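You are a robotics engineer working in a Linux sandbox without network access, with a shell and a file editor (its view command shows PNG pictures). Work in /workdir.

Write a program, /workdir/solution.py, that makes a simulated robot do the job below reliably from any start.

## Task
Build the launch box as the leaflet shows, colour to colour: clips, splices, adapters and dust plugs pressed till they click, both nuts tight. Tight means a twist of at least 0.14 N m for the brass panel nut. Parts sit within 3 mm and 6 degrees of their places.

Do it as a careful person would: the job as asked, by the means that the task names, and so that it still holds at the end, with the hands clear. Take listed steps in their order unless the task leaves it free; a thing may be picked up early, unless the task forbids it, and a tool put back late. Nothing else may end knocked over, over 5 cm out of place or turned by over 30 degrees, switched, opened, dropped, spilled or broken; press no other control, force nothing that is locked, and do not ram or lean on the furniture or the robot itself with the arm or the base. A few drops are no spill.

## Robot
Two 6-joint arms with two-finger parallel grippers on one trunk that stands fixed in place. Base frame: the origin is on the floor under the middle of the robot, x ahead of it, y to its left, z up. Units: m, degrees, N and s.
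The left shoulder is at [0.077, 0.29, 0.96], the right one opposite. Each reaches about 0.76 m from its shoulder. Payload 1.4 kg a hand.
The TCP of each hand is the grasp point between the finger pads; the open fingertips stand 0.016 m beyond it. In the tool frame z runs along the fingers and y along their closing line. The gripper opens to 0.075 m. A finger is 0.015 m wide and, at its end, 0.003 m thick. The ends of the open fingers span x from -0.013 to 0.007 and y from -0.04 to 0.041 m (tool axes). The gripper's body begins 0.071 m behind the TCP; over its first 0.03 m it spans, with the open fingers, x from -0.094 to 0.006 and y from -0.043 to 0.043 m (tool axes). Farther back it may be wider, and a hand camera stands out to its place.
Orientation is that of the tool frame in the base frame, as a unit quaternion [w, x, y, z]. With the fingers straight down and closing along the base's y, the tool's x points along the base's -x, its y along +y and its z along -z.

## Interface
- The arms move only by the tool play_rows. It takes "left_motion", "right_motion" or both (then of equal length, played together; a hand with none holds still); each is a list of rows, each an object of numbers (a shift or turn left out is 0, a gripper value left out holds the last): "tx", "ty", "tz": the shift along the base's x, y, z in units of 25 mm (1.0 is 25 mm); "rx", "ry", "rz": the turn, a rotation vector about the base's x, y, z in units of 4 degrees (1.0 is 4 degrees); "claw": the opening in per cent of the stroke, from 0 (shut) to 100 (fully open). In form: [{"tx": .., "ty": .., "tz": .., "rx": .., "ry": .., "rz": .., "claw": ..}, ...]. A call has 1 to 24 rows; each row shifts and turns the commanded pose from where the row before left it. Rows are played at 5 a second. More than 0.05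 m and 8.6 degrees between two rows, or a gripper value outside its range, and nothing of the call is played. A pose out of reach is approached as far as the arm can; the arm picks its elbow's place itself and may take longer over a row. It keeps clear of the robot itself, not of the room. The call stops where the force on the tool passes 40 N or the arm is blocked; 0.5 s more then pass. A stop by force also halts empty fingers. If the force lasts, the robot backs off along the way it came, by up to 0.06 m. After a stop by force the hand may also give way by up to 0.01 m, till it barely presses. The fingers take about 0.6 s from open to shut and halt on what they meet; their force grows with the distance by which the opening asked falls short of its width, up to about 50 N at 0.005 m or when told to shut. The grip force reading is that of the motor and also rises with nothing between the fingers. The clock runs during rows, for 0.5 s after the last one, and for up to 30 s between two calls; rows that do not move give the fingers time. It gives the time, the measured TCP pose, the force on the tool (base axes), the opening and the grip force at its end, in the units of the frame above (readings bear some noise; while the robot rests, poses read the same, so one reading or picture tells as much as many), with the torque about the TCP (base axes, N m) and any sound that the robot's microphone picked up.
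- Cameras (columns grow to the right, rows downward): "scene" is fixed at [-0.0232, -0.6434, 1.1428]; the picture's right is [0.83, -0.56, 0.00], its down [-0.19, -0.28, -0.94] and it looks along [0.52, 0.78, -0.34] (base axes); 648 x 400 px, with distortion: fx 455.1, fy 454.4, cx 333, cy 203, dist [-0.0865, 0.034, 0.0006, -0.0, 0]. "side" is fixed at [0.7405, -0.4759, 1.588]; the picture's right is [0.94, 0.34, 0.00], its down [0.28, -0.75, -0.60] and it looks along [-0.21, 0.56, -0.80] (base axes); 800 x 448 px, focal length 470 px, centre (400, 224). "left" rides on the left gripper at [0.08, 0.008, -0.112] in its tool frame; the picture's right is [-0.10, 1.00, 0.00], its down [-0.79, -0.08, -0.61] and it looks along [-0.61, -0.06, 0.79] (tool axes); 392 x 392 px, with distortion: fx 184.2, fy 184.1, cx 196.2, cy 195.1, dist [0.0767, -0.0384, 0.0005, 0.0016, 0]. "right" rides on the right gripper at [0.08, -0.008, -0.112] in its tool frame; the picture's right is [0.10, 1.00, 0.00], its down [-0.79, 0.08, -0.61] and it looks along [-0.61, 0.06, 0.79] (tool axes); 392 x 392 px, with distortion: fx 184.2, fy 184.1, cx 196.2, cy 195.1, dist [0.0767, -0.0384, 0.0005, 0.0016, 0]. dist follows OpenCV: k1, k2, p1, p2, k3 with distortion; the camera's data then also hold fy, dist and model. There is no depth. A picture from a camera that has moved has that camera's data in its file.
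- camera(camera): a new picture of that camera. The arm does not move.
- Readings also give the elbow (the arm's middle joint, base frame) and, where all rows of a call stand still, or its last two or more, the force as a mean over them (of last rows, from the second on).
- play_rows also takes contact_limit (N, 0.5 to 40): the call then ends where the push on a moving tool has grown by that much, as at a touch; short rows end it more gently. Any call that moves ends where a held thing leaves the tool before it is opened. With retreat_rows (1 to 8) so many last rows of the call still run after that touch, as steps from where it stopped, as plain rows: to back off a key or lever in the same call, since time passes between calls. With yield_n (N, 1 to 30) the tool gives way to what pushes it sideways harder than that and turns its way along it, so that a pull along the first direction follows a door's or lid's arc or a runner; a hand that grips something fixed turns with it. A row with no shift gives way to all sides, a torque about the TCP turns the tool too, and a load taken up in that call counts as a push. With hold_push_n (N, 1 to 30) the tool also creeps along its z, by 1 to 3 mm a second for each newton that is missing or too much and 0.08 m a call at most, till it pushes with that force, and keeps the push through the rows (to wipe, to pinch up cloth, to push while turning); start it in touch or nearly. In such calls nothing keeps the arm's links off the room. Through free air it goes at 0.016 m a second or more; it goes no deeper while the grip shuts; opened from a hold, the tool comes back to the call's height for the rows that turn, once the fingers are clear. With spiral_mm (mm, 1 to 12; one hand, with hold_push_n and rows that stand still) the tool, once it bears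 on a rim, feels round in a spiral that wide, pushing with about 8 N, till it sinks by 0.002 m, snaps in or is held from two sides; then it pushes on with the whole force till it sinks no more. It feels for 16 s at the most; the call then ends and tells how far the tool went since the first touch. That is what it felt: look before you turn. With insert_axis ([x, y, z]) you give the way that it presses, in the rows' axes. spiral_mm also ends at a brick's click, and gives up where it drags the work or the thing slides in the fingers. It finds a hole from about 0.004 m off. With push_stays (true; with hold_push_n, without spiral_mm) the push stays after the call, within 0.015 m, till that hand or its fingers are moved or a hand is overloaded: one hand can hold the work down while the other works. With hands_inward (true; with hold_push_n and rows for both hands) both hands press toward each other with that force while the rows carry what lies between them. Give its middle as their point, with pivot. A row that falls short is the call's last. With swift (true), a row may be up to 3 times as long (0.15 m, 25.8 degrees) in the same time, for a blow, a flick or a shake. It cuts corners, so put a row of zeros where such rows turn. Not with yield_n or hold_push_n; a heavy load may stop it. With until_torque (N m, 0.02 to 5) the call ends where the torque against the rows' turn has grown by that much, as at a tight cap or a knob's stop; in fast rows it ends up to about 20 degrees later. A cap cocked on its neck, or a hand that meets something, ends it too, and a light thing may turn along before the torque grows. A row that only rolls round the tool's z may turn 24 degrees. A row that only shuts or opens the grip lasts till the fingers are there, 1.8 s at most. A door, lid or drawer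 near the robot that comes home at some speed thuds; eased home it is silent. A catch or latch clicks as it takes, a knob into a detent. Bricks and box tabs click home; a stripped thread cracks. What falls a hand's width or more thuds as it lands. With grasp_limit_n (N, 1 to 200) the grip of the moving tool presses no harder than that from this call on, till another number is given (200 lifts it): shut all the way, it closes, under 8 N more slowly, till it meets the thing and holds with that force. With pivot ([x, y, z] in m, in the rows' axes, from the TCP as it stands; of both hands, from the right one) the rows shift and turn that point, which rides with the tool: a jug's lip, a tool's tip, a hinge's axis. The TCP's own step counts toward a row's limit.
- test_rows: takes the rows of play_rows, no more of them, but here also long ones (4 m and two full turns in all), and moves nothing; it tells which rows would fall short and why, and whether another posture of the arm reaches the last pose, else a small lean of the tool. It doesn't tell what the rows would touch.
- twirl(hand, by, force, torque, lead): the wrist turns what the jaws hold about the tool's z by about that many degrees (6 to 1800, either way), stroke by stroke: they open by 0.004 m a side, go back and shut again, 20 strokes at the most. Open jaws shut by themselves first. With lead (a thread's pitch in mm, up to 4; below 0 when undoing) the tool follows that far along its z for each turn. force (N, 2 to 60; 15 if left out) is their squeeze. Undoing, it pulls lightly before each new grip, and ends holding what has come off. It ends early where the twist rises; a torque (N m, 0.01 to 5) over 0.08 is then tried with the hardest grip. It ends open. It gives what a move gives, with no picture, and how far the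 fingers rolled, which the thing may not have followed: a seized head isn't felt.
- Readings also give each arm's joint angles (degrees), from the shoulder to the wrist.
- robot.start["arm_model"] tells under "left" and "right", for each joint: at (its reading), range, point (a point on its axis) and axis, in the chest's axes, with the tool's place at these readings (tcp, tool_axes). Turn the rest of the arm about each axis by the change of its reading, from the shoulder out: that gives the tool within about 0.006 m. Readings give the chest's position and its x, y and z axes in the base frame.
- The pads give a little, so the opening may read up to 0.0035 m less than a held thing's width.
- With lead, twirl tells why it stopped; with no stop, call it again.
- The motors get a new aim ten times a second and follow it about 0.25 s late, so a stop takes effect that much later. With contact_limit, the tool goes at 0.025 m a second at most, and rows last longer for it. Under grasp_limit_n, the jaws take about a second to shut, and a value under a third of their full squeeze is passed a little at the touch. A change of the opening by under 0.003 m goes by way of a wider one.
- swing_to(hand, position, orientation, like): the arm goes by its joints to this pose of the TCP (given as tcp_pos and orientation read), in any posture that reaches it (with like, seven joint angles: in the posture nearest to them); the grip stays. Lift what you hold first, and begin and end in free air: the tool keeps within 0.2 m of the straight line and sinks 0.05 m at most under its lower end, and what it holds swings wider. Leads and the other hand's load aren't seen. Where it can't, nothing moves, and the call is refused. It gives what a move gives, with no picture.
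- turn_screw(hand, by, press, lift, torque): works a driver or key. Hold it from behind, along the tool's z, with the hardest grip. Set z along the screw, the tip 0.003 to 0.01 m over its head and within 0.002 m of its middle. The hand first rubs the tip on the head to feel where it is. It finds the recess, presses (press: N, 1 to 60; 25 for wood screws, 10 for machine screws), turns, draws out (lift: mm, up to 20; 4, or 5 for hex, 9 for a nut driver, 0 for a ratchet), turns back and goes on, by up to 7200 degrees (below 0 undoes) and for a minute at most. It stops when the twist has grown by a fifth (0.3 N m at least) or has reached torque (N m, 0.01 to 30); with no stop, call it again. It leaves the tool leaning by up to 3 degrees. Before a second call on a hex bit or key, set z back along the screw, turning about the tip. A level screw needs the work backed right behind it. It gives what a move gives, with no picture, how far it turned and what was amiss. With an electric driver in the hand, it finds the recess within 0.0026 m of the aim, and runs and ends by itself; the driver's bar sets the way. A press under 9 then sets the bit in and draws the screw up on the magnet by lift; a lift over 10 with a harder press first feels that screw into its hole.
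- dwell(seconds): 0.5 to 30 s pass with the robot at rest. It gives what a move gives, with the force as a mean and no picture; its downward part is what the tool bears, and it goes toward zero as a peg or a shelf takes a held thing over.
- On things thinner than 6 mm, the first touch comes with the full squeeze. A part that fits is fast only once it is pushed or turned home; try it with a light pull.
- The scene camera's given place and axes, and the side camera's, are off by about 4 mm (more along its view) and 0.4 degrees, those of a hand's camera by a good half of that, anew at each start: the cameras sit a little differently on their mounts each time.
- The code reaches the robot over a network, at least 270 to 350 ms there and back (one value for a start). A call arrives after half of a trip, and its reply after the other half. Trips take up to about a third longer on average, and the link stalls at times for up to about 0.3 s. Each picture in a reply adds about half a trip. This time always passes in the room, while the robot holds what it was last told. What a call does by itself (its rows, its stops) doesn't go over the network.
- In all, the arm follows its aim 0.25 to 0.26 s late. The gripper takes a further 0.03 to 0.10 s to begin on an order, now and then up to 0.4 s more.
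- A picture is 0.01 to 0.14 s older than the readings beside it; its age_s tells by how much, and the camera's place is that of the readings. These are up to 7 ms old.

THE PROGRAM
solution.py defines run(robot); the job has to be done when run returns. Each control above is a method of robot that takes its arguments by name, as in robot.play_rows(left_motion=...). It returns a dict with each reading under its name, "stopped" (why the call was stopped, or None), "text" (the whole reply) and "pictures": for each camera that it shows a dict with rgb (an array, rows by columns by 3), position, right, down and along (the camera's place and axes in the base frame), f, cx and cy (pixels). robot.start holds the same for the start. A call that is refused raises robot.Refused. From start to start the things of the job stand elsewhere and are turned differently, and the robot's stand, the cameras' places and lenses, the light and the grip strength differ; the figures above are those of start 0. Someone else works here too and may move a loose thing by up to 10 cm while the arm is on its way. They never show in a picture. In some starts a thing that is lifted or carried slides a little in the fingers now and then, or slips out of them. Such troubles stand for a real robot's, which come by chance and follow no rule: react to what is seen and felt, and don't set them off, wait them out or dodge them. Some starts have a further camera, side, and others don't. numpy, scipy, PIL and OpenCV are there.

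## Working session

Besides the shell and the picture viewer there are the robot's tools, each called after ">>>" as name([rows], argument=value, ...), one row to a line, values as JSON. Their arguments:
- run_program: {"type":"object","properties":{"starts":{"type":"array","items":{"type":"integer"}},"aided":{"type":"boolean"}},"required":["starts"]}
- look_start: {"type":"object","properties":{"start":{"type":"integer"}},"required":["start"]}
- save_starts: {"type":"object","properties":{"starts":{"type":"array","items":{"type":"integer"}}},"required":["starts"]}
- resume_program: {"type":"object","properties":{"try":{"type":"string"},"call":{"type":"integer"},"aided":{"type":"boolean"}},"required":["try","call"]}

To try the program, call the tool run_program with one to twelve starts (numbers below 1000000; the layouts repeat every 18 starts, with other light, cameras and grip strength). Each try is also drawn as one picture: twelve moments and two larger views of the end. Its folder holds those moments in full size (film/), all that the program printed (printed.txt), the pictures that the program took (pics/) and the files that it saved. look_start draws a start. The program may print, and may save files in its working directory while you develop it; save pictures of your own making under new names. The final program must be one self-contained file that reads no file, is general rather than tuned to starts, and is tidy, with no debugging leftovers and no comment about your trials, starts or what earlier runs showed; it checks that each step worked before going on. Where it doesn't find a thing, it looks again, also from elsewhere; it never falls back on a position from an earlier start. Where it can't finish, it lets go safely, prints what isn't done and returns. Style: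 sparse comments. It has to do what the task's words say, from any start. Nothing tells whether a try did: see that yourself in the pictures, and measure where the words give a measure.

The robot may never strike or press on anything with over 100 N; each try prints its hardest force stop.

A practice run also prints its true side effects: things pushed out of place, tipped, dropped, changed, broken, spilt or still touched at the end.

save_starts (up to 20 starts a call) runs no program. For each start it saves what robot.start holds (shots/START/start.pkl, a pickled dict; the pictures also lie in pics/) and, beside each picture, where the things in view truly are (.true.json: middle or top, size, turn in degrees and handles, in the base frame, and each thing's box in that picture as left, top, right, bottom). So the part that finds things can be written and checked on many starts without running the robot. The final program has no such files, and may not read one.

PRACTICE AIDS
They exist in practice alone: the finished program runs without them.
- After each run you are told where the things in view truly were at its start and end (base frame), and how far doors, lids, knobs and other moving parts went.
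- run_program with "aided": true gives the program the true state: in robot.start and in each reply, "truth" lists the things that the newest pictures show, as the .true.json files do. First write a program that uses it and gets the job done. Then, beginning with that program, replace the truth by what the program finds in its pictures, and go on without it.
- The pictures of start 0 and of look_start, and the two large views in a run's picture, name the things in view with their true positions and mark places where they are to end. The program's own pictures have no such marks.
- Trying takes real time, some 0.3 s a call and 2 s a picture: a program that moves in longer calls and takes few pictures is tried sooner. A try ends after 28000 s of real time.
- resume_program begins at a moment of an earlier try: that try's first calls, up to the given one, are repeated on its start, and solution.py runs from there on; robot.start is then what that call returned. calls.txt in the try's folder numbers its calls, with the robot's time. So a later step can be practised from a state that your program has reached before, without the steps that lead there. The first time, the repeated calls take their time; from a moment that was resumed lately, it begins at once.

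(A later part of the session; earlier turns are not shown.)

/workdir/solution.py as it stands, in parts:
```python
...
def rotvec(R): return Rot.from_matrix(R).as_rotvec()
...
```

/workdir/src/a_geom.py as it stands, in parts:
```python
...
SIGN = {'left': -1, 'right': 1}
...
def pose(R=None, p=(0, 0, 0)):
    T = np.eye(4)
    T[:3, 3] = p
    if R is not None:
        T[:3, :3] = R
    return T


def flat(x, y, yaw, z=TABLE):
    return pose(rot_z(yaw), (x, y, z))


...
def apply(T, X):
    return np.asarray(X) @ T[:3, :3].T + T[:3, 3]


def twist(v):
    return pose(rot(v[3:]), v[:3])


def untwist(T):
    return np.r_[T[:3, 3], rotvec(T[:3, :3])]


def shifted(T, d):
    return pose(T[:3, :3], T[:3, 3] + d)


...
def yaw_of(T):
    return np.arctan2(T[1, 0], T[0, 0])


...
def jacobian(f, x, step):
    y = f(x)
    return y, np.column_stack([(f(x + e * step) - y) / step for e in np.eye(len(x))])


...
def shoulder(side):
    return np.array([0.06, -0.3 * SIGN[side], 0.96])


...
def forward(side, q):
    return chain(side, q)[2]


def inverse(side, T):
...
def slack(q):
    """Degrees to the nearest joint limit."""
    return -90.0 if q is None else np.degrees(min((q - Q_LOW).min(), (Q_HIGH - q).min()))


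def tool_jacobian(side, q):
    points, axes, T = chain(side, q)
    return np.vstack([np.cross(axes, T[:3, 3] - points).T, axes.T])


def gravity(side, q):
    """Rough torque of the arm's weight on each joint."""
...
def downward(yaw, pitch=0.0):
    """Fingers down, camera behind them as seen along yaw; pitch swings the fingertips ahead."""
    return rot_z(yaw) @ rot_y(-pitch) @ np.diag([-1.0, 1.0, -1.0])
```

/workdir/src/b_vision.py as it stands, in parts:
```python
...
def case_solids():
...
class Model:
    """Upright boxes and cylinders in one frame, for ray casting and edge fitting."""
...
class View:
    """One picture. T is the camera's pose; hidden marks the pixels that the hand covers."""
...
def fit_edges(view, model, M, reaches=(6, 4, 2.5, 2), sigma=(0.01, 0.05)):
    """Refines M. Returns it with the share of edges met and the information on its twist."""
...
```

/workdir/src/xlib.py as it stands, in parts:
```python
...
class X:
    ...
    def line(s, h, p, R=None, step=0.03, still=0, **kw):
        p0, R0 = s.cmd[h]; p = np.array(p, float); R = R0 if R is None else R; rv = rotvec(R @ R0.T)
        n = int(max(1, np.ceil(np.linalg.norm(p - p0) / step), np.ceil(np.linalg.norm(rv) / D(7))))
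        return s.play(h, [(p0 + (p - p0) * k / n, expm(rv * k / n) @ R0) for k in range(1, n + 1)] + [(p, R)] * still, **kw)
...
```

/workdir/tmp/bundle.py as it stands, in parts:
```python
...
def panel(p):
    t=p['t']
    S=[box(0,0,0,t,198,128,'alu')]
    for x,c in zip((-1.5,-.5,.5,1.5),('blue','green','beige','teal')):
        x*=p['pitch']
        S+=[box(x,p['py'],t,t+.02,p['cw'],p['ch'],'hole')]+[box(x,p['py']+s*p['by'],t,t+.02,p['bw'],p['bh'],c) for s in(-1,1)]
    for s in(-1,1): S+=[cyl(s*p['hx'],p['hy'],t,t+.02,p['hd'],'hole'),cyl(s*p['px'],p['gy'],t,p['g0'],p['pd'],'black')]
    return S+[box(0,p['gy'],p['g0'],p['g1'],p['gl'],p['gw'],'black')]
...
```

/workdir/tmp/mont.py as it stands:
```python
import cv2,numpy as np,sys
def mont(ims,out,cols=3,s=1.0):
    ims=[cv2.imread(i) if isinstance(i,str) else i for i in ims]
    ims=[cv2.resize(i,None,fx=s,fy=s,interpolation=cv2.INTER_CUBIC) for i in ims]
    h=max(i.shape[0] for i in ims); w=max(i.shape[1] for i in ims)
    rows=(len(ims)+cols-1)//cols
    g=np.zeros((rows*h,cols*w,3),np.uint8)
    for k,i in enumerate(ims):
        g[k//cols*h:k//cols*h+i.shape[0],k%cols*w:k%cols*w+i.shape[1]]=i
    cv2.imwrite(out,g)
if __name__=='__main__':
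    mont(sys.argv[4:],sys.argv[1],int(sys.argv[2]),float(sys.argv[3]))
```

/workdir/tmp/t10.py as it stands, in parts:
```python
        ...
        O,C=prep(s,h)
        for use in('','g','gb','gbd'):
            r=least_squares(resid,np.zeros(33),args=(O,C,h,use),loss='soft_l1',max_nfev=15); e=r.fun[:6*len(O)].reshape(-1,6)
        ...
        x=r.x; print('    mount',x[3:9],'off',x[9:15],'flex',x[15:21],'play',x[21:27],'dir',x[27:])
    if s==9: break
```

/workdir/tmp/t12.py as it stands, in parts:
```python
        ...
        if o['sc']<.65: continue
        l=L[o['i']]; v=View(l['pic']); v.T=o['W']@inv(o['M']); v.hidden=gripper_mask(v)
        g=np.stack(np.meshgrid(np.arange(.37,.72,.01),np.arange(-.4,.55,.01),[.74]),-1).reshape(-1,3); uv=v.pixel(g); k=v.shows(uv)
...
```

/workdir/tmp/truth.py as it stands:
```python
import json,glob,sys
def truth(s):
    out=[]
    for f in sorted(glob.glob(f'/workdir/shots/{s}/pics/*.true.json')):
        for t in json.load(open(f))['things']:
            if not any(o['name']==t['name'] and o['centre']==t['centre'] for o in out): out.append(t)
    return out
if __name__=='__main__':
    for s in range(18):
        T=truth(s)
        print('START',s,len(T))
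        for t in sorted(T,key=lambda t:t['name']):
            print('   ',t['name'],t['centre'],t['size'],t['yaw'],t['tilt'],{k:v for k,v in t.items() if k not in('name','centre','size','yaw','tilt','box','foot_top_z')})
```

```bash
cd /workdir/tmp; sed -i 's/v.hidden=gripper_mask(v)/v.h=v.w=392; v.hidden=gripper_mask(v)/' t12.py; python3 t12.py; sed -e "s/for use in('','g','gb','gbd')/for use in('gbd',)/" -e 's/if s==9: break//' t10.py > t10b.py; time python3 t10b.py
```

```text
table 345 [0.94 0.94 1.   1.02 1.03] [0.99 0.99 1.   1.02 1.02] [0.97 0.98 1.   1.06 1.07] [ 87.74  92.17 107.11 122.06 129.66] [0. 0. 0. 0. 0.]
hub 158 [-0.    0.13  0.39  0.97  1.18] [0.82 0.92 1.22 1.43 1.46] [1.01 1.08 1.22 1.33 1.39] [0.83 0.89 1.03 1.2  1.29] [0.61 0.65 0.75 0.81 0.82]
blue 112 [-132.88 -132.42 -131.25 -130.11 -129.66] [0.62 0.68 0.91 1.32 1.37] [0.59 0.63 0.86 1.   1.05] [0.47 0.56 0.97 1.32 1.39] [0.55 0.59 0.71 0.86 0.87]
green 87 [123.03 124.82 128.4  130.21 130.45] [0.52 0.57 0.83 1.2  1.29] [0.32 0.37 0.64 0.82 0.87] [0.3  0.49 0.73 1.09 1.2 ] [0.47 0.5  0.65 0.81 0.84]
beige 67 [36.8  37.15 38.2  43.76 58.92] [0.15 0.23 0.31 0.38 0.43] [0.23 0.25 0.41 0.52 0.54] [0.61 0.64 1.34 1.98 2.04] [0.18 0.28 0.36 0.43 0.48]
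mechanical 187 [-93.03 -91.83 -90.14 -87.48 -86.13] [0.25 0.27 0.31 0.34 0.35] [0.35 0.38 0.46 0.51 0.54] [1.16 1.31 1.52 1.69 1.77] [0.3  0.32 0.35 0.38 0.39]
brass 125 [37.34 38.42 40.93 59.79 60.98] [0.17 0.31 0.76 0.83 0.87] [0.28 0.48 0.73 1.01 1.13] [0.56 0.69 1.11 1.84 1.97] [0.2  0.35 0.72 0.76 0.78]
yellow 27 [45.31 45.76 49.04 54.33 56.57] [0.64 0.74 0.87 1.08 1.1 ] [1.09 1.13 1.4  1.64 1.7 ] [1.44 1.48 1.56 1.67 1.74] [0.64 0.7  0.79 0.91 0.92]
orange 93 [16.51 17.69 19.23 22.9  23.92] [0.61 0.68 1.05 1.2  1.23] [0.87 1.   1.32 1.49 1.52] [1.14 1.18 1.28 1.46 1.54] [0.58 0.62 0.8  0.86 0.87]
0 left 31 gbd rms [0.58 0.43 0.69 0.2  0.15 0.11]
    mount [ 1.08 -0.4  -1.86 -0.2   0.18  0.06] off [ 0.02 -0.25  0.36 -2.56 -1.09 -3.69] flex [-0.    0.04  0.    0.04 -0.5  -0.09] play [-0.   -0.25  0.36  0.03  0.04  0.05] dir [-0.17 -0.02  0.   -0.   -0.06 -0.04]
0 right 31 gbd rms [0.68 0.71 0.86 0.12 0.14 0.15]
    mount [-0.79 -0.8  -0.3  -0.48  0.08  0.1 ] off [-0.05  0.35 -1.3   0.44  0.06 -1.04] flex [-0.   -0.    0.41 -0.12 -0.48  2.69] play [ 0.    0.33 -1.3  -0.44  0.1   0.  ] dir [-0.16 -0.04 -0.01 -0.01 -0.08  0.01]
3 left 31 gbd rms [0.48 0.8  0.91 0.17 0.1  0.11]
    mount [-1.96 -2.24 -1.53 -0.13  0.14  0.21] off [-0.04  0.06 -0.47  0.71 -0.55 -1.4 ] flex [ 0.    0.03  0.11  0.25  0.   -1.21] play [-0.    0.06 -0.48  0.12  0.11  0.26] dir [-0.18 -0.05  0.    0.01 -0.04 -0.03]
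3 right 21 gbd rms [0.91 0.63 0.83 0.22 0.18 0.16]
    mount [ 0.08 -0.22 -1.7  -0.36  0.13  0.09] off [-0.67  0.8  -0.71  0.93 -0.16 -0.86] flex [ 0.   -0.03  0.12  0.11 -0.29  0.06] play [ 0.    0.79 -0.71  1.36  0.07  0.04] dir [-0.17 -0.01  0.05  0.02 -0.06 -0.03]
9 left 31 gbd rms [0.68 0.65 0.64 0.18 0.19 0.09]
    mount [0.89 0.14 0.14 0.23 0.25 0.12] off [-0.03 -0.03  0.23 -0.91 -0.4  -2.24] flex [ 0.    0.01  0.05 -0.08 -0.97  2.63] play [-0.   -0.03  0.23  0.15  0.17 -0.07] dir [-0.17 -0.03 -0.03 -0.04 -0.05 -0.07]
9 right 31 gbd rms [0.63 0.67 0.91 0.12 0.17 0.17]
    mount [ 2.84  0.78 -0.83 -0.06  0.23  0.03] off [-0.22 -0.14  0.1  -0.86 -1.41  1.63] flex [ 0.    0.01  0.12 -0.05  0.28 -1.11] play [ 0.   -0.14  0.1  -1.18  0.05  0.07] dir [-0.17 -0.04 -0.   -0.02 -0.04 -0.04]
12 left 27 gbd rms [0.75 1.   0.85 0.18 0.21 0.13]
    mount [-1.05  0.11 -1.9  -0.2   0.2   0.21] off [ 0.69  0.77 -1.04 -0.19  0.39  0.28] flex [-0.   -0.    0.18  0.09 -0.85  1.15] play [-0.    0.76 -1.04  2.8   0.07 -0.16] dir [-0.16 -0.1  -0.04 -0.02 -0.02 -0.03]
12 right 30 gbd rms [0.52 0.48 0.65 0.16 0.16 0.09]
    mount [ 2.2   0.31 -2.   -0.19 -0.14 -0.24] off [-0.79  0.3  -0.17  1.45 -1.39 -0.02] flex [ 0.   -0.02  0.07  0.18 -0.47  0.59] play [-0.    0.3  -0.18  0.16  0.15  0.11] dir [-0.19 -0.06 -0.01  0.01 -0.05 -0.04]
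13 left 31 gbd rms [0.45 0.58 0.64 0.14 0.18 0.09]
    mount [-0.29  1.15  3.8  -0.2  -0.04  0.01] off [ 0.2  -0.12  0.03  1.7  -0.32  1.88] flex [ 0.    0.06  0.    0.3   0.17 -0.18] play [ 0.   -0.12  0.03  0.04  0.1   0.14] dir [-0.2  -0.03 -0.   -0.03 -0.02 -0.  ]
13 right 20 gbd rms [1.36 0.96 1.1  0.22 0.13 0.16]
    mount [0.32 0.9  5.43 0.08 0.14 0.1 ] off [-1.51  0.97 -0.76  1.87 -1.43  1.47] flex [-0.   -0.03  0.03  0.3  -0.86  0.01] play [-0.    0.97 -0.76  1.86  0.2   0.11] dir [-0.17 -0.03  0.02 -0.08  0.01  0.  ]
17 left 31 gbd rms [0.69 0.73 0.99 0.22 0.2  0.15]
    mount [ 2.    0.91  0.47 -0.16 -0.03 -0.14] off [ 0.33  0.13 -0.56 -2.12  1.07  3.27] flex [-0.    0.    0.31 -0.17  0.17 -0.69] play [-0.    0.15 -0.58  0.22 -0.05  0.23] dir [-0.16 -0.04 -0.05 -0.02 -0.08  0.02]
17 right 30 gbd rms [0.48 0.54 0.63 0.17 0.14 0.1 ]
    mount [-0.76  0.94  3.17 -0.29 -0.1  -0.03] off [-0.02 -0.52  0.36 -2.22  0.16  1.48] flex [ 0.    0.05  0.09  0.14 -0.26 -0.41] play [-0.   -0.52  0.36  0.14  0.12 -0.04] dir [-0.13 -0.03 -0.02 -0.02 -0.03 -0.05]
real	0m16.873s
user	0m16.905s
sys	0m0.055s
```

```bash
cd /workdir/tmp; cat > t13.py <<'E'
import pickle,sys,numpy as np
exec(open('/workdir/src/a_geom.py').read())
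np.set_printoptions(precision=2,suppress=True,linewidth=200)
def P(r,h):
    q=r[h+'_orientation']; return pose(Rotation.from_quat([*q[1:],q[0]]).as_matrix(),r[h+'_tcp_pos'])
for s in (0,3,9,12):
    L=[l for l in pickle.load(open(f'/workdir/runs/005_start{s}/log.pkl','rb')) if l['kind']=='move']
    for h in SIGN:
        M=[l for l in L if l['h']==h]
        q=np.array([inverse(h,P(l['r'],h)) for l in M]); c=np.array([inverse(h,pose(l['cmd'][1],l['cmd'][0])) for l in M]); g=np.array([gravity(h,x) for x in q])
        d=np.degrees(c-q)[1:]; mv=np.degrees(np.diff(q,axis=0)); g=g[1:]
        o=''
        for j in range(6):
            k=abs(mv[:,j])>1.5; sg=np.sign(mv[k,j])
            A=np.c_[np.ones(k.sum()),sg,g[k,j],sg*abs(g[k,j])][:,:4 if j in(1,2,3) else 2]
            a=np.linalg.lstsq(A,d[k,j],rcond=None)[0]; o+=f' J{j+1} {a} {np.std(A@a-d[k,j]):.2f}'
        print(s,h[0],o)
print(g.mean(0),g.std(0))
E
python3 t13.py; sed -n 1,60p x2.py | head -80
```

```text
0 l  J1 [0.05 0.31] 0.15 J2 [ 0.06  0.43 -0.01  0.02] 0.31 J3 [ 0.95 -0.89 -0.24  0.23] 0.82 J4 [ 0.4   0.09 -0.55  0.08] 0.55 J5 [0.08 0.48] 0.18 J6 [-0.07  0.4 ] 0.20
0 r  J1 [0.06 0.16] 0.11 J2 [-0.34  0.7   0.04  0.02] 0.41 J3 [ 2.87 -0.55 -0.6   0.21] 0.77 J4 [ 0.2  -0.07  0.18  0.64] 0.52 J5 [0.02 0.39] 0.20 J6 [-0.01  0.44] 0.20
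3 l  J1 [0.12 0.2 ] 0.13 J2 [-0.32  0.11  0.01  0.06] 0.31 J3 [-0.4   2.18  0.06 -0.31] 0.49 J4 [ 0.1   0.09 -0.01  0.42] 0.37 J5 [0.08 0.42] 0.15 J6 [0.06 0.37] 0.16
3 r  J1 [0.03 0.22] 0.19 J2 [-1.25 -0.61  0.1   0.12] 0.39 J3 [-1.12  1.99  0.11 -0.21] 0.69 J4 [0.39 0.41 0.03 0.19] 0.50 J5 [0.03 0.46] 0.20 J6 [-0.04  0.43] 0.18
9 l  J1 [0.   0.26] 0.16 J2 [-0.42 -0.07  0.03  0.09] 0.23 J3 [ 0.22  0.71 -0.05  0.  ] 0.29 J4 [0.01 0.47 0.03 0.01] 0.33 J5 [0.01 0.4 ] 0.19 J6 [-0.03  0.46] 0.19
9 r  J1 [0.03 0.26] 0.16 J2 [-0.54  0.4   0.05  0.03] 0.30 J3 [ 3.78 -1.06 -0.7   0.27] 0.52 J4 [-0.33 -0.05  0.43  0.7 ] 0.45 J5 [0.06 0.45] 0.26 J6 [-0.01  0.39] 0.22
12 l  J1 [-0.06  0.25] 0.12 J2 [-0.22  0.09  0.01  0.07] 0.26 J3 [ 0.39 -0.43 -0.08  0.17] 0.44 J4 [ 0.02  0.15 -0.01  0.37] 0.32 J5 [-0.08  0.42] 0.16 J6 [-0.05  0.43] 0.17
12 r  J1 [-0.01  0.25] 0.11 J2 [-0.51 -0.01  0.03  0.07] 0.22 J3 [ 2.01 -1.34 -0.38  0.34] 0.49 J4 [-0.06  0.21 -0.03  0.29] 0.33 J5 [0.03 0.39] 0.15 J6 [0.14 0.34] 0.15
[ 0.   10.3   5.27  0.41 -0.01  0.  ] [0.   1.69 0.46 0.35 0.2  0.  ]
def run(robot):
    x=X(robot); T=x.truth(); t0=time.time()
    try:
        h='left'
        x.go('right',[.33,-.35,.93],down(0))
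        x.go(h,[.40,.25,.86],down(0))
        q0=x.qc(h)
        rng=np.random.default_rng(0)
        # friction: small joint steps
        amp=D(np.array([.15,.15,.15,.4,.4,.4]))
        for k in list(range(1,9))+list(range(7,-9,-1))+list(range(-7,1)):
            x.joint(h,q0+amp*k,tag='ramp')
        for k in range(15):
            x.joint(h,q0+amp*rng.uniform(-12,12,6),tag='rand')
            if k<3: x.play(h,[x.cmd[h]]*5,tag='still')
        c=np.array(T['launch case'][0]['centre'])
        for dx,dy,z,yaw in [(0,0,.86,0),(0,0,.83,-20),(.06,0,.84,-20),(0,0,.84,60),(0,.03,.84,-100),(-.06,.04,.83,-20),(-.06,.04,.83,70),(.03,-.05,.83,-110),(.03,.06,.83,60)]:
            p=np.array([c[0]+dx,c[1]+dy,z])
            try: x.go(h,p,reach(h,p,yaw)); x.cam(h,'case')
            except ValueError as e: print(e)
        p=np.array([.68,.08,.95]); x.go(h,p,down(-10,70,-20)); x.cam(h,'leaflet')
        x.go(h,p,down(-10,85,-20)); x.cam(h,'leaflet')
        c=np.array(T['port panel'][0]['centre'])
        for dx,dy,z,yaw in [(0,0,.86,0),(0,0,.81,0),(.05,0,.80,0),(0,0,.81,80),(0,0,.81,-80),(-.05,0,.79,40)]:
            p=np.array([c[0]+dx,c[1]+dy,z])
            try: x.go(h,p,reach(h,p,yaw)); x.cam(h,'panel')
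            except ValueError as e: print(e)
        x.go(h,[.40,.25,.88],down(0))
        for name in ['green panel adapter','blue dust plug','mechanical splice','hub clip','yellow launch spool']:
            t=min(T[name],key=lambda t:np.hypot(t['centre'][0]-.06,t['centre'][1]-.3)); c=np.array(t['centre'])
            if np.hypot(c[0]-.06,c[1]-.3)>.55: continue
            for yaw in (-20,30,-70):
                p=np.array([c[0],c[1],.80]); R=reach(h,p,yaw); p=p+R[:,0]*-0.02
                try: x.go(h,p,reach(h,p,yaw)); x.cam(h,name)
                except ValueError as e: print(e)
        x.go(h,[.40,.25,.88],down(0))
    finally:
        x.save(); print('real',time.time()-t0,t0,time.time())
```

```bash
cd /workdir/tmp; cat > lay.py <<'E'
import sys,numpy as np,cv2
from truth import truth
from mont import mont
col={'launch case':(30,30,30),'port':(190,190,190),'yellow':(0,210,240),'orange':(0,110,240),'hub':(30,30,220),'mechanical':(200,90,150),'brass':(40,140,180),'blue':(220,60,30),'green':(50,160,40),'beige':(150,200,230)}
ims=[]
S=330
for s in range(18):
    im=np.full((175,380,3),120,np.uint8)
    px=lambda p:np.int32(np.c_[(.68-p[:,1])*S,(.79-p[:,0])*S])
    for y in(.3,-.3):
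        cv2.circle(im,tuple(px(np.array([[.06,y]]))[0].tolist()),int(.5*S),(160,160,160),1)
    for t in truth(s):
        c=col.get(t['name']) or col[t['name'].split()[0]]; a=np.radians(t['yaw']); R=np.array([[np.cos(a),-np.sin(a)],[np.sin(a),np.cos(a)]])
        P=np.array([[1,1],[1,-1],[-1,-1],[-1,1]])*t['size'][:2]/2
        if any(k in t['name'] for k in('spool','clip','nut')): b=np.arange(16)*np.pi/8; P=np.c_[np.cos(b),np.sin(b)]*t['size'][0]/2
        P=px(P@R.T+t['centre'][:2]); cv2.fillPoly(im,[P],c)
        if t['name'] in('launch case','port panel'): cv2.line(im,tuple(P[1].tolist()),tuple(P[2].tolist()),(0,255,255),1)
    cv2.putText(im,str(s),(360,14),0,.45,(255,255,255),1); im[-1]=0; im[:,-1]=0; ims.append(im)
mont(ims,'a.png',4)
E
python3 lay.py
```

```text
(no output)
```

View /workdir/tmp/a.png

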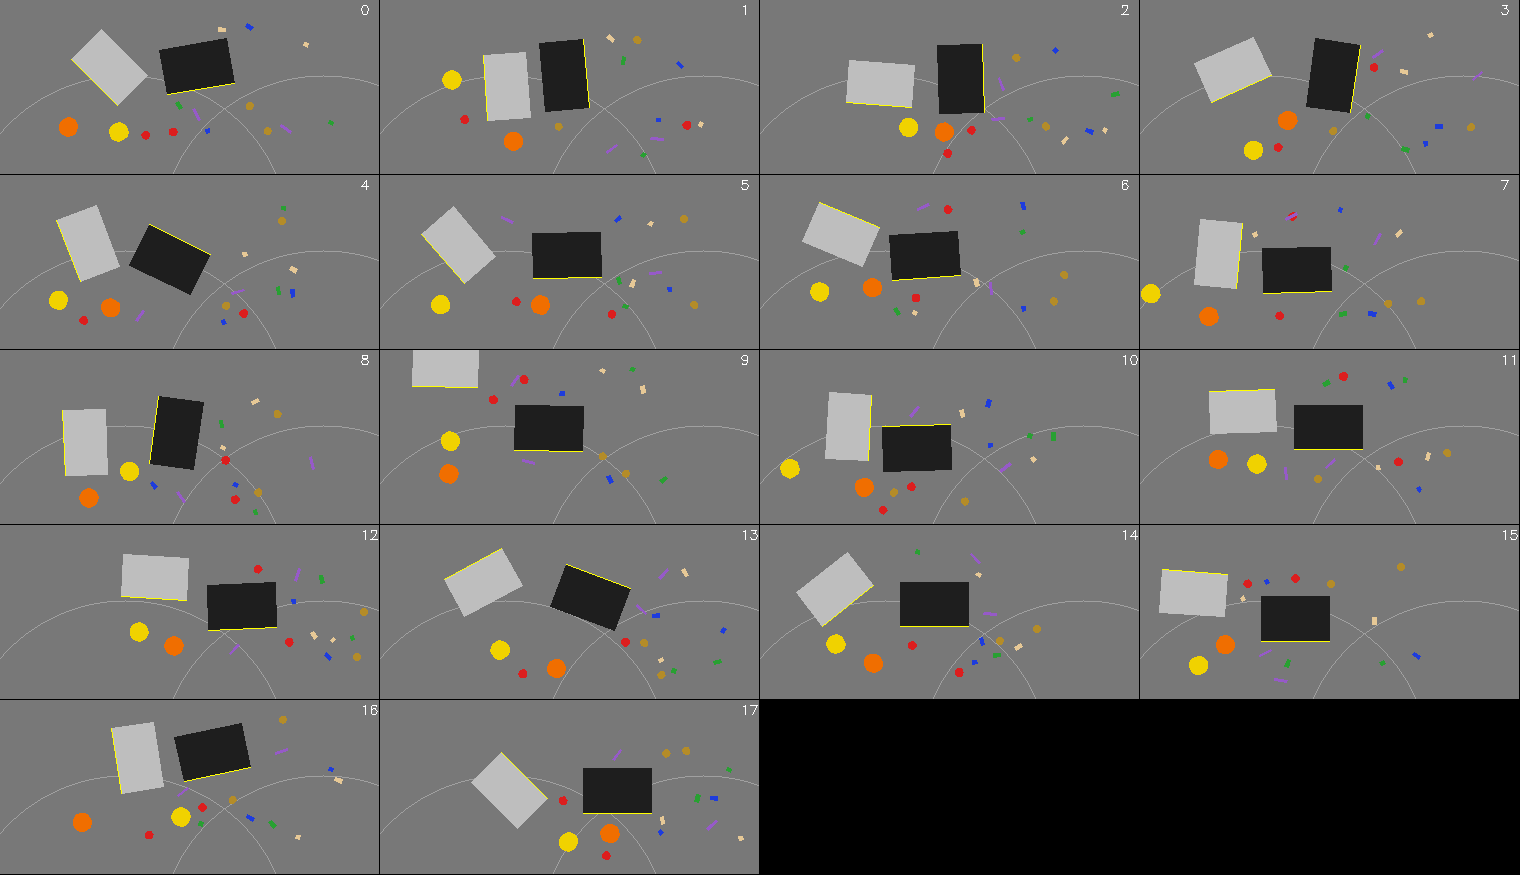

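```bash
cd /workdir; cat > src/c_arm.py <<'E'
# ---------------------------------------------------------------- arms

STROKE = 0.075
TIP = 0.0155
SAFE = 0.87
BACKLASH = rad([0.17, 0.04, 0, 0, 0.05, 0.03])
READY = rad([0, 22, 85, 70, 0, 0])
SUBSETS = [np.array(s) for s in itertools.product((False, True), repeat=6)]


class Trouble(Exception):
    """A step went wrong in a way that looking again may mend."""


class Rig:
    """Kalman filter over each arm's joint errors and camera mount, and the places of case and panel."""
    SLOT = {'left': np.arange(24), 'right': np.arange(24, 48), 'case': np.arange(48, 51), 'panel': np.arange(51, 54)}

    def __init__(self):
        # Per joint: offset, flex under gravity, play under gravity; then the camera mount.
        mean = rad([0] * 6 + [0, .02, .12, .12, 0, 0] + [0, 0, 0, .12, .08, .05] + [0] * 6)
        spread = np.r_[rad([.8, 1.3, 1.5, 2.5, 1.2, 2.5, 0, .04, .12, .2, .4, .4, 0, 0, 0, .1, .06, .1]),
                       [2 * MM] * 3, rad([.25] * 3)]
        self.x = np.r_[mean, mean, np.zeros(6)]
        self.P = np.diag(np.r_[spread, spread, np.ones(6)] ** 2)

    def place(self, name):
        return flat(*self.x[self.SLOT[name]])

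    def reset(self, name, T, shift=0.03, turn=0.2):
        i = self.SLOT[name]
        self.x[i] = T[0, 3], T[1, 3], yaw_of(T)
        self.P[i], self.P[:, i] = 0, 0
        self.P[i, i] = np.array([shift, shift, turn]) ** 2

    def update(self, view, name, M, information):
        """Takes in a sighting M of case or panel; False if it does not fit what is known."""
        arm = view.arm
        i = np.r_[self.SLOT[arm.side], self.SLOT[name]]

        def misfit(v):
            camera = arm.tool_at(view.q, view.lash, v[:24]) @ twist(v[27:]) @ arm.mount(v[:24])
            return untwist(inv(flat(*v[24:27])) @ camera @ M)

        x = self.x
        for _ in range(2):
            r, J = jacobian(misfit, np.r_[x[i], np.zeros(6)], 1e-5)
            noise = J[:, 27:] * np.repeat([0.5 * MM, rad(0.14)], 3)
            H = np.zeros((6, len(x)))
            H[:, i] = J[:, :27]
            S = H @ self.P @ H.T + noise @ noise.T + np.linalg.inv(information)
            gain = self.P @ H.T @ np.linalg.inv(S)
            surprise = r + H @ (self.x - x)
            x = self.x - gain @ surprise
        self.last = surprise @ np.linalg.solve(S, surprise)
        if self.last > 40:
            return False
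        self.x, self.P = x, self.P - gain @ S @ gain.T
        return True


def between(A, B, s):
    return pose(rot(s * rotvec(B[:3, :3] @ A[:3, :3].T)) @ A[:3, :3], A[:3, 3] + s * (B[:3, 3] - A[:3, 3]))


def gap(A, B):
    """Shift and turn from A to B in the base's axes."""
    return np.r_[B[:3, 3] - A[:3, 3], rotvec(B[:3, :3] @ A[:3, :3].T)]


class Arm:
    """q holds the joints as read, aim the joints as commanded, tool the true pose of the TCP."""
    WEIGHT = np.array([1 / MM, 1 / MM, 0.6 / MM, 1 / rad(1.6), 1 / rad(1.6), 1 / rad(1.0)])

    def __init__(self, robot, side, rig):
        self.robot, self.side, self.rig = robot, side, rig
        self.base = shoulder(side)
        self.lash = np.zeros(6)
        self.lag = np.outer(rad([0.28, 0.8, 0.6, 0.4, 0.43, 0.42]), [-1, 1])
        self.claw = None
        self.q = None
        self.read(robot.start)
        self.aim = self.q
        self.camera = inv(forward(side, self.q)) @ View(robot.start['pictures'][side]).T

    def read(self, reply):
        w, *xyz = reply[self.side + '_orientation']
        q = inverse(self.side, pose(Rotation.from_quat([*xyz, w]).as_matrix(), reply[self.side + '_tcp_pos']))
        if q is None:
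            j = reply[self.side + '_joint angles']
            q = rad([j[0], j[1], j[3], j[4], j[5] - 90, j[6]]) * np.array([1, 0, 0, 0, 1, 1]).choose([1, SIGN[self.side]])
        if self.q is not None:
            self.lash = np.clip(self.lash - (q - self.q), -BACKLASH, BACKLASH)
        self.q, self.reply = q, reply
        self.width = reply[self.side + '_grip_width']
        self.force = np.array(reply[self.side + '_force'])

    def error(self, q, lash, x=None):
        x = self.rig.x[Rig.SLOT[self.side]] if x is None else x
        g = gravity(self.side, q)
        return x[:6] + x[6:12] * g + x[12:18] * np.tanh(g / 0.05) + lash

    def tool_at(self, q, lash, x=None):
        return forward(self.side, q + self.error(q, lash, x))

    def mount(self, x=None):
        x = self.rig.x[Rig.SLOT[self.side]] if x is None else x
        return self.camera @ twist(x[18:])

    @property
    def tool(self):
        return self.tool_at(self.q, self.lash)

    def solve(self, T):
        """Joint readings that put the true TCP at T, or None."""
        q = inverse(self.side, T)
        return None if q is None else q - self.error(q - self.error(q, 0), 0)

    def play(self, aims, opening=None, **options):
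        """Commands a list of joint vectors, one a row."""
        if opening is not None:
            self.claw = float(np.clip(100 * opening / STROKE, 0, 100))
        for first in range(0, len(aims), 24):
            part = [self.aim] + list(aims[first:first + 24])
            poses = [forward(self.side, q) for q in part]
            rows = [dict(zip(('tx', 'ty', 'tz', 'rx', 'ry', 'rz'), (gap(a, b) / np.repeat([0.025, rad(4)], 3)).tolist()))
                    for a, b in zip(poses, poses[1:])]
            if opening is not None:
                rows[0]['claw'] = self.claw
            self.read(self.robot.play_rows(**{self.side + '_motion': rows}, **options))
            self.aim = part[-1]
            if self.reply['stopped']:
                break
        return self.reply

    def grip(self, opening, **options):
        return self.play([self.aim], opening, **options)

    def sweep(self, stops, opening=None, pace=0.04):
        """Runs through joint vectors in free air."""
        aims = [self.aim]
        for q in stops:
            q0 = aims[-1]
            poses = [forward(self.side, q0 + (q - q0) * s) for s in np.linspace(0, 1, 9)]
            steps = np.array([gap(a, b) for a, b in zip(poses, poses[1:])])
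            n = int(8 * max(norm(steps[:, :3], axis=1).max() / pace, norm(steps[:, 3:], axis=1).max() / rad(8))) + 1
            aims += [q0 + (q - q0) * (k + 1) / n for k in range(n)]
        self.play(aims[1:], opening)
        self.lash = -BACKLASH * np.tanh((self.aim - self.q) / rad(0.1))

    def worth_moving(self, goal):
        """The joints whose move gains more than their stick and slip would cost."""
        J = tool_jacobian(self.side, self.q) * self.WEIGHT[:, None]
        e = gap(self.tool, goal) * self.WEIGHT
        scatter = (norm(J, axis=0) * rad([0.14, 0.1, 0.1, 0.06, 0.06, 0.1])) ** 2

        def cost(free):
            rest = e - J[:, free] @ np.linalg.lstsq(J[:, free], e, rcond=None)[0] if free.any() else e
            return rest @ rest + scatter[free].sum()

        return min(SUBSETS, key=cost)

    def glide(self, goal, pace=0.012, opening=None, **options):
        """A straight move in which each joint's command leads by its friction."""
        free = self.worth_moving(goal)
        if not free.any():
            return False
        start, q0, load = self.tool, self.q, self.aim - self.q
        d = gap(start, goal)
        n = int(max(norm(d[:3]) / pace, norm(d[3:]) / rad(300 * pace))) + 1
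        q, lash, aims, joints = q0, self.lash, [], np.arange(6)
        for k in range(n):
            T, last, before = between(start, goal, (k + 1) / n), q, lash
            for _ in range(3):
                J = tool_jacobian(self.side, q) * self.WEIGHT[:, None] * free
                step = np.linalg.lstsq(J, gap(self.tool_at(q, lash), T) * self.WEIGHT, rcond=1e-4)[0]
                q = np.clip(q + step, Q_LOW + rad(1), Q_HIGH - rad(1))
                lash = np.clip(before - 99 * (q - last), -BACKLASH, BACKLASH) if k == 0 else before
            way = np.where(q > last, 1, -1)
            lead = way * np.maximum(way * self.lag[joints, (way + 1) // 2], way * load * (n == 1))
            aims.append(np.where(free, np.clip(q + lead, Q_LOW, Q_HIGH), self.aim))
        self.play(aims, opening, **options)
        if not self.reply['stopped']:
            for j in np.flatnonzero(free & (way * (self.q - q0) > rad(0.04))):
                self.lag[j, (way[j] + 1) // 2] += 0.6 * (self.aim[j] - self.q[j] - self.lag[j, (way[j] + 1) // 2])
        return True

    def settle(self, goal, tolerance=0.5, tries=6):
        for _ in range(tries):
            if norm(gap(self.tool, goal) * self.WEIGHT * [1, 1, 1, 0.4, 0.4, 0.4]) < tolerance or not self.glide(goal):
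                break

    def look(self):
        view = View(self.robot.camera(camera=self.side)['pictures'][self.side])
        q = inverse(self.side, view.T @ inv(self.camera))
        view.arm, view.q, view.lash, view.width = self, self.q if q is None else q, self.lash, self.width
        self.locate(view)
        return view

    def locate(self, view):
        view.tool = self.tool_at(view.q, view.lash)
        view.T = view.tool @ self.mount()
E
cat > tmp/plib.py <<'E'
# ---- probe helpers
import pickle, time, os
np.set_printoptions(precision=2, suppress=True, linewidth=200)
deg = np.degrees
LOG = []
def tpose(t): return flat(t['centre'][0], t['centre'][1], rad(t['yaw']), t['foot_top_z'][0])
def note(r):
    return [l for l in r['text'].split('\n') if not l.startswith(('time', 'left_', 'right_', 'chest', 'left joints', 'right joints','left ','right '))  or 'hand' in l]
class Spy:
    def __init__(s, robot): s.r = robot; s.start = robot.start; s.n = 0; s.truth = robot.start.get('truth'); s.tag = ''
    def __getattr__(s, name):
        def call(**kw):
            r = getattr(s.r, name)(**kw); s.n += 1
            if name == 'camera': s.pic = r['pictures'][kw['camera']]; s.truth = r.get('truth')
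            elif note(r) or r['stopped']: print('  !', s.n, name, r['stopped'], note(r))
            return r
        return call
def rough_mask(v):
    m = np.zeros((392, 392), np.uint8)
    cv2.fillPoly(m, [np.int32([[0, 262], [55, 255], [140, 160], [250, 160], [325, 225], [355, 262], [392, 262], [392, 392], [0, 392]])], 1)
    return m > 0
def snap(arm, tag):
    v = arm.look(); v.hidden = rough_mask(v)
    LOG.append(dict(kind='cam', tag=tag, h=arm.side, pic=arm.robot.pic, truth=arm.robot.truth, T=v.T, tool=v.tool, q=v.q, aim=arm.aim, lash=v.lash, width=arm.width, n=arm.robot.n)); return v
def acquire(v, model, W, wide):
    M0 = inv(v.T) @ W
    if not wide: return fit_edges(v, model, M0, (4, 2.5, 2))
    best = None
    for a, b in [(0,0),(-2,0),(2,0),(0,2),(0,-2),(-2,-2),(2,2),(-2,2),(2,-2),(4,0),(-4,0),(0,4),(0,-4),(4,3),(4,-3),(-4,3),(-4,-3),(6,0),(-6,0)]:
        r = fit_edges(v, model, pose(rot(rad([a, b, 0]))) @ M0, (8, 6, 4, 2.5, 2), (0.02, 0.08))
        if best is None or r[1] > best[1]: best = r
        if best[1] > .7: break
    return best
def sight(arm, rig, name, model, tag, wide=False):
    v = snap(arm, tag); M, sc, H = acquire(v, model, rig.place(name), wide)
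    ok = sc > .55 and rig.update(v, name, M, H)
    LOG[-1].update(M=M, sc=sc, H=H)
    print(tag, 'score %.2f' % sc, ok, 'chi %.1f' % getattr(rig, 'last', 0), rig.x[Rig.SLOT[name]] * [1e3, 1e3, 57.3]); arm.locate(v)
    return v, M
def viewpoints(arm, c, n, rng):
    out = []
    while len(out) < n:
        p = np.array([rng.uniform(.3, .62), c[1] + rng.uniform(-.22, .22), rng.uniform(.87, .96)])
        R = rot(rad(rng.normal(0, 16, 3)) * [1, 1, 0]) @ downward(rng.uniform(-3.14, 3.14)); T = pose(R, p); q = arm.solve(T)
        if slack(q) < 5 or q[2] < rad(30) or R[2, 2] > -.75: continue
        X = apply(inv(T @ arm.camera), c)
        if X[2] > .1 and abs(X[0] / X[2]) < .5 and -.65 < X[1] / X[2] < -.2 and norm(X) < .32: out.append(q)
    return sorted(out, key=lambda q: q[5])
E
cat > tmp/p1.py <<'E'
def run(robot):
    robot = Spy(robot); rig = Rig(); L, R = Arm(robot, 'left', rig), Arm(robot, 'right', rig); rng = np.random.default_rng(0)
    T = {t['name']: t for t in robot.start['truth']}
    case = Model(case_solids()); W = tpose(T['launch case']); rig.reset('case', W); print(W[:2, 3], deg(yaw_of(W)))
    try:
        R.sweep([READY + rad([-40, 0, 0, 0, 0, 0])])
        for q in viewpoints(L, W[:3, 3], 9, rng):
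            L.sweep([q]); sight(L, rig, 'case', case, 'cal', True)
        print(deg(rig.x[:18]), rig.x[18:21] * 1e3, np.sqrt(np.diag(rig.P))[18:21] * 1e3)
        if abs(W[0, 3] - .587) < .002:
            q0 = L.aim
            for j in (0, 4):
                for k in [0, 3, 6, 5, 4, 3, 2, 1, 0, -1, -2, -3, -2, -1, 0, 1, 2, 3, 4]:
                    L.play([q0 + np.eye(6)[j] * rad(.2 * k)]); v = snap(L, 'ramp'); M, sc, H = acquire(v, case, rig.place('case'), False)
                    qt = inverse('left', rig.place('case') @ inv(M) @ inv(L.mount())); e = deg(qt - v.q - L.error(v.q, 0))
                    X = apply(inv(M), [0,0,0]); d = gap(L.tool_at(v.q, 0), rig.place('case') @ inv(M) @ inv(L.mount()))
                    print(j, k, 'q %.2f load %.2f lash %.2f' % deg([v.q[j] - q0[j], L.aim[j] - v.q[j], L.lash[j]]).__iter__().__class__ and (deg(v.q[j] - q0[j]), deg(L.aim[j] - v.q[j]), deg(L.lash[j])) if 0 else deg([v.q[j] - q0[j], L.aim[j] - v.q[j], L.lash[j]]), 'err', e, d[:3] * 1e3)
        for i in range(7):
            az = rng.uniform(-.5, .3); r = rng.uniform(.3, .45); G = pose(downward(az + rng.uniform(-1.7, 1.7)), [.06 + r * np.cos(az), .3 + r * np.sin(az), .84])
            if slack(L.solve(shifted(G, UP * .05))) < 2: continue
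            L.sweep([L.solve(shifted(G, UP * .05))]); o = []
            for goal in [shifted(G, UP * .01)] * 3 + [shifted(G, UP * .005)] * 2 + [G] * 4 + [shifted(G, [.001, .001, 0])] * 3+ [shifted(G, [.001, .001, -.004])]:
                f = L.worth_moving(goal); L.glide(goal); e = gap(goal, L.tool)
                o.append(''.join(str(j + 1) for j in range(6) if f[j]) + '(%.1f %.1f %.1f|%.1f)' % (*e[:3] * 1e3, deg(norm(e[3:]))))
            print(' '.join(o)); print('   ', deg(L.lag).T.ravel())
        Tn = forward('left', L.solve(pose(downward(0), [.4, .3, .88]))); qq = Rotation.from_matrix(Tn[:3, :3]).as_quat(); t0 = L.reply['time']
        r = robot.swing_to(hand='left', position=Tn[:3, 3].tolist(), orientation=[qq[3], *qq[:3]]); L.read(r); L.aim = inverse('left', Tn)
        print('swing', r['time'] - t0, deg(L.aim - L.q), r['text'])
        L.play([L.aim] * 2); print(deg(L.aim - L.q))
    finally:
        pickle.dump(LOG, open('log.pkl', 'wb'))
E
cat > mk.sh <<'E'
#!/bin/bash
# usage: mk.sh extra files...
cd /workdir; python3 - "$@" <<'P'
import sys,glob
fs=sorted(glob.glob('src/[a-h]_*.py'))+sys.argv[1:]
open('solution.py','w').write('\n\n\n'.join(open(f).read().strip('\n') for f in fs)+'\n')
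P
python3 -m py_compile solution.py && wc -l solution.py
E
chmod +x mk.sh; python3 - <<'E'
import re
s=open('/workdir/tmp/p1.py').read()
a=s.index("print(j, k, 'q %.2f"); b=s.index('\n',a)
s=s[:a]+"print(j, k, deg([v.q[j] - q0[j], L.aim[j] - v.q[j], L.lash[j]]), 'err', e, d[:3] * 1e3)"+s[b:]
open('/workdir/tmp/p1.py','w').write(s)
E
./mk.sh tmp/plib.py tmp/p1.py
```

```text
827 solution.py
```

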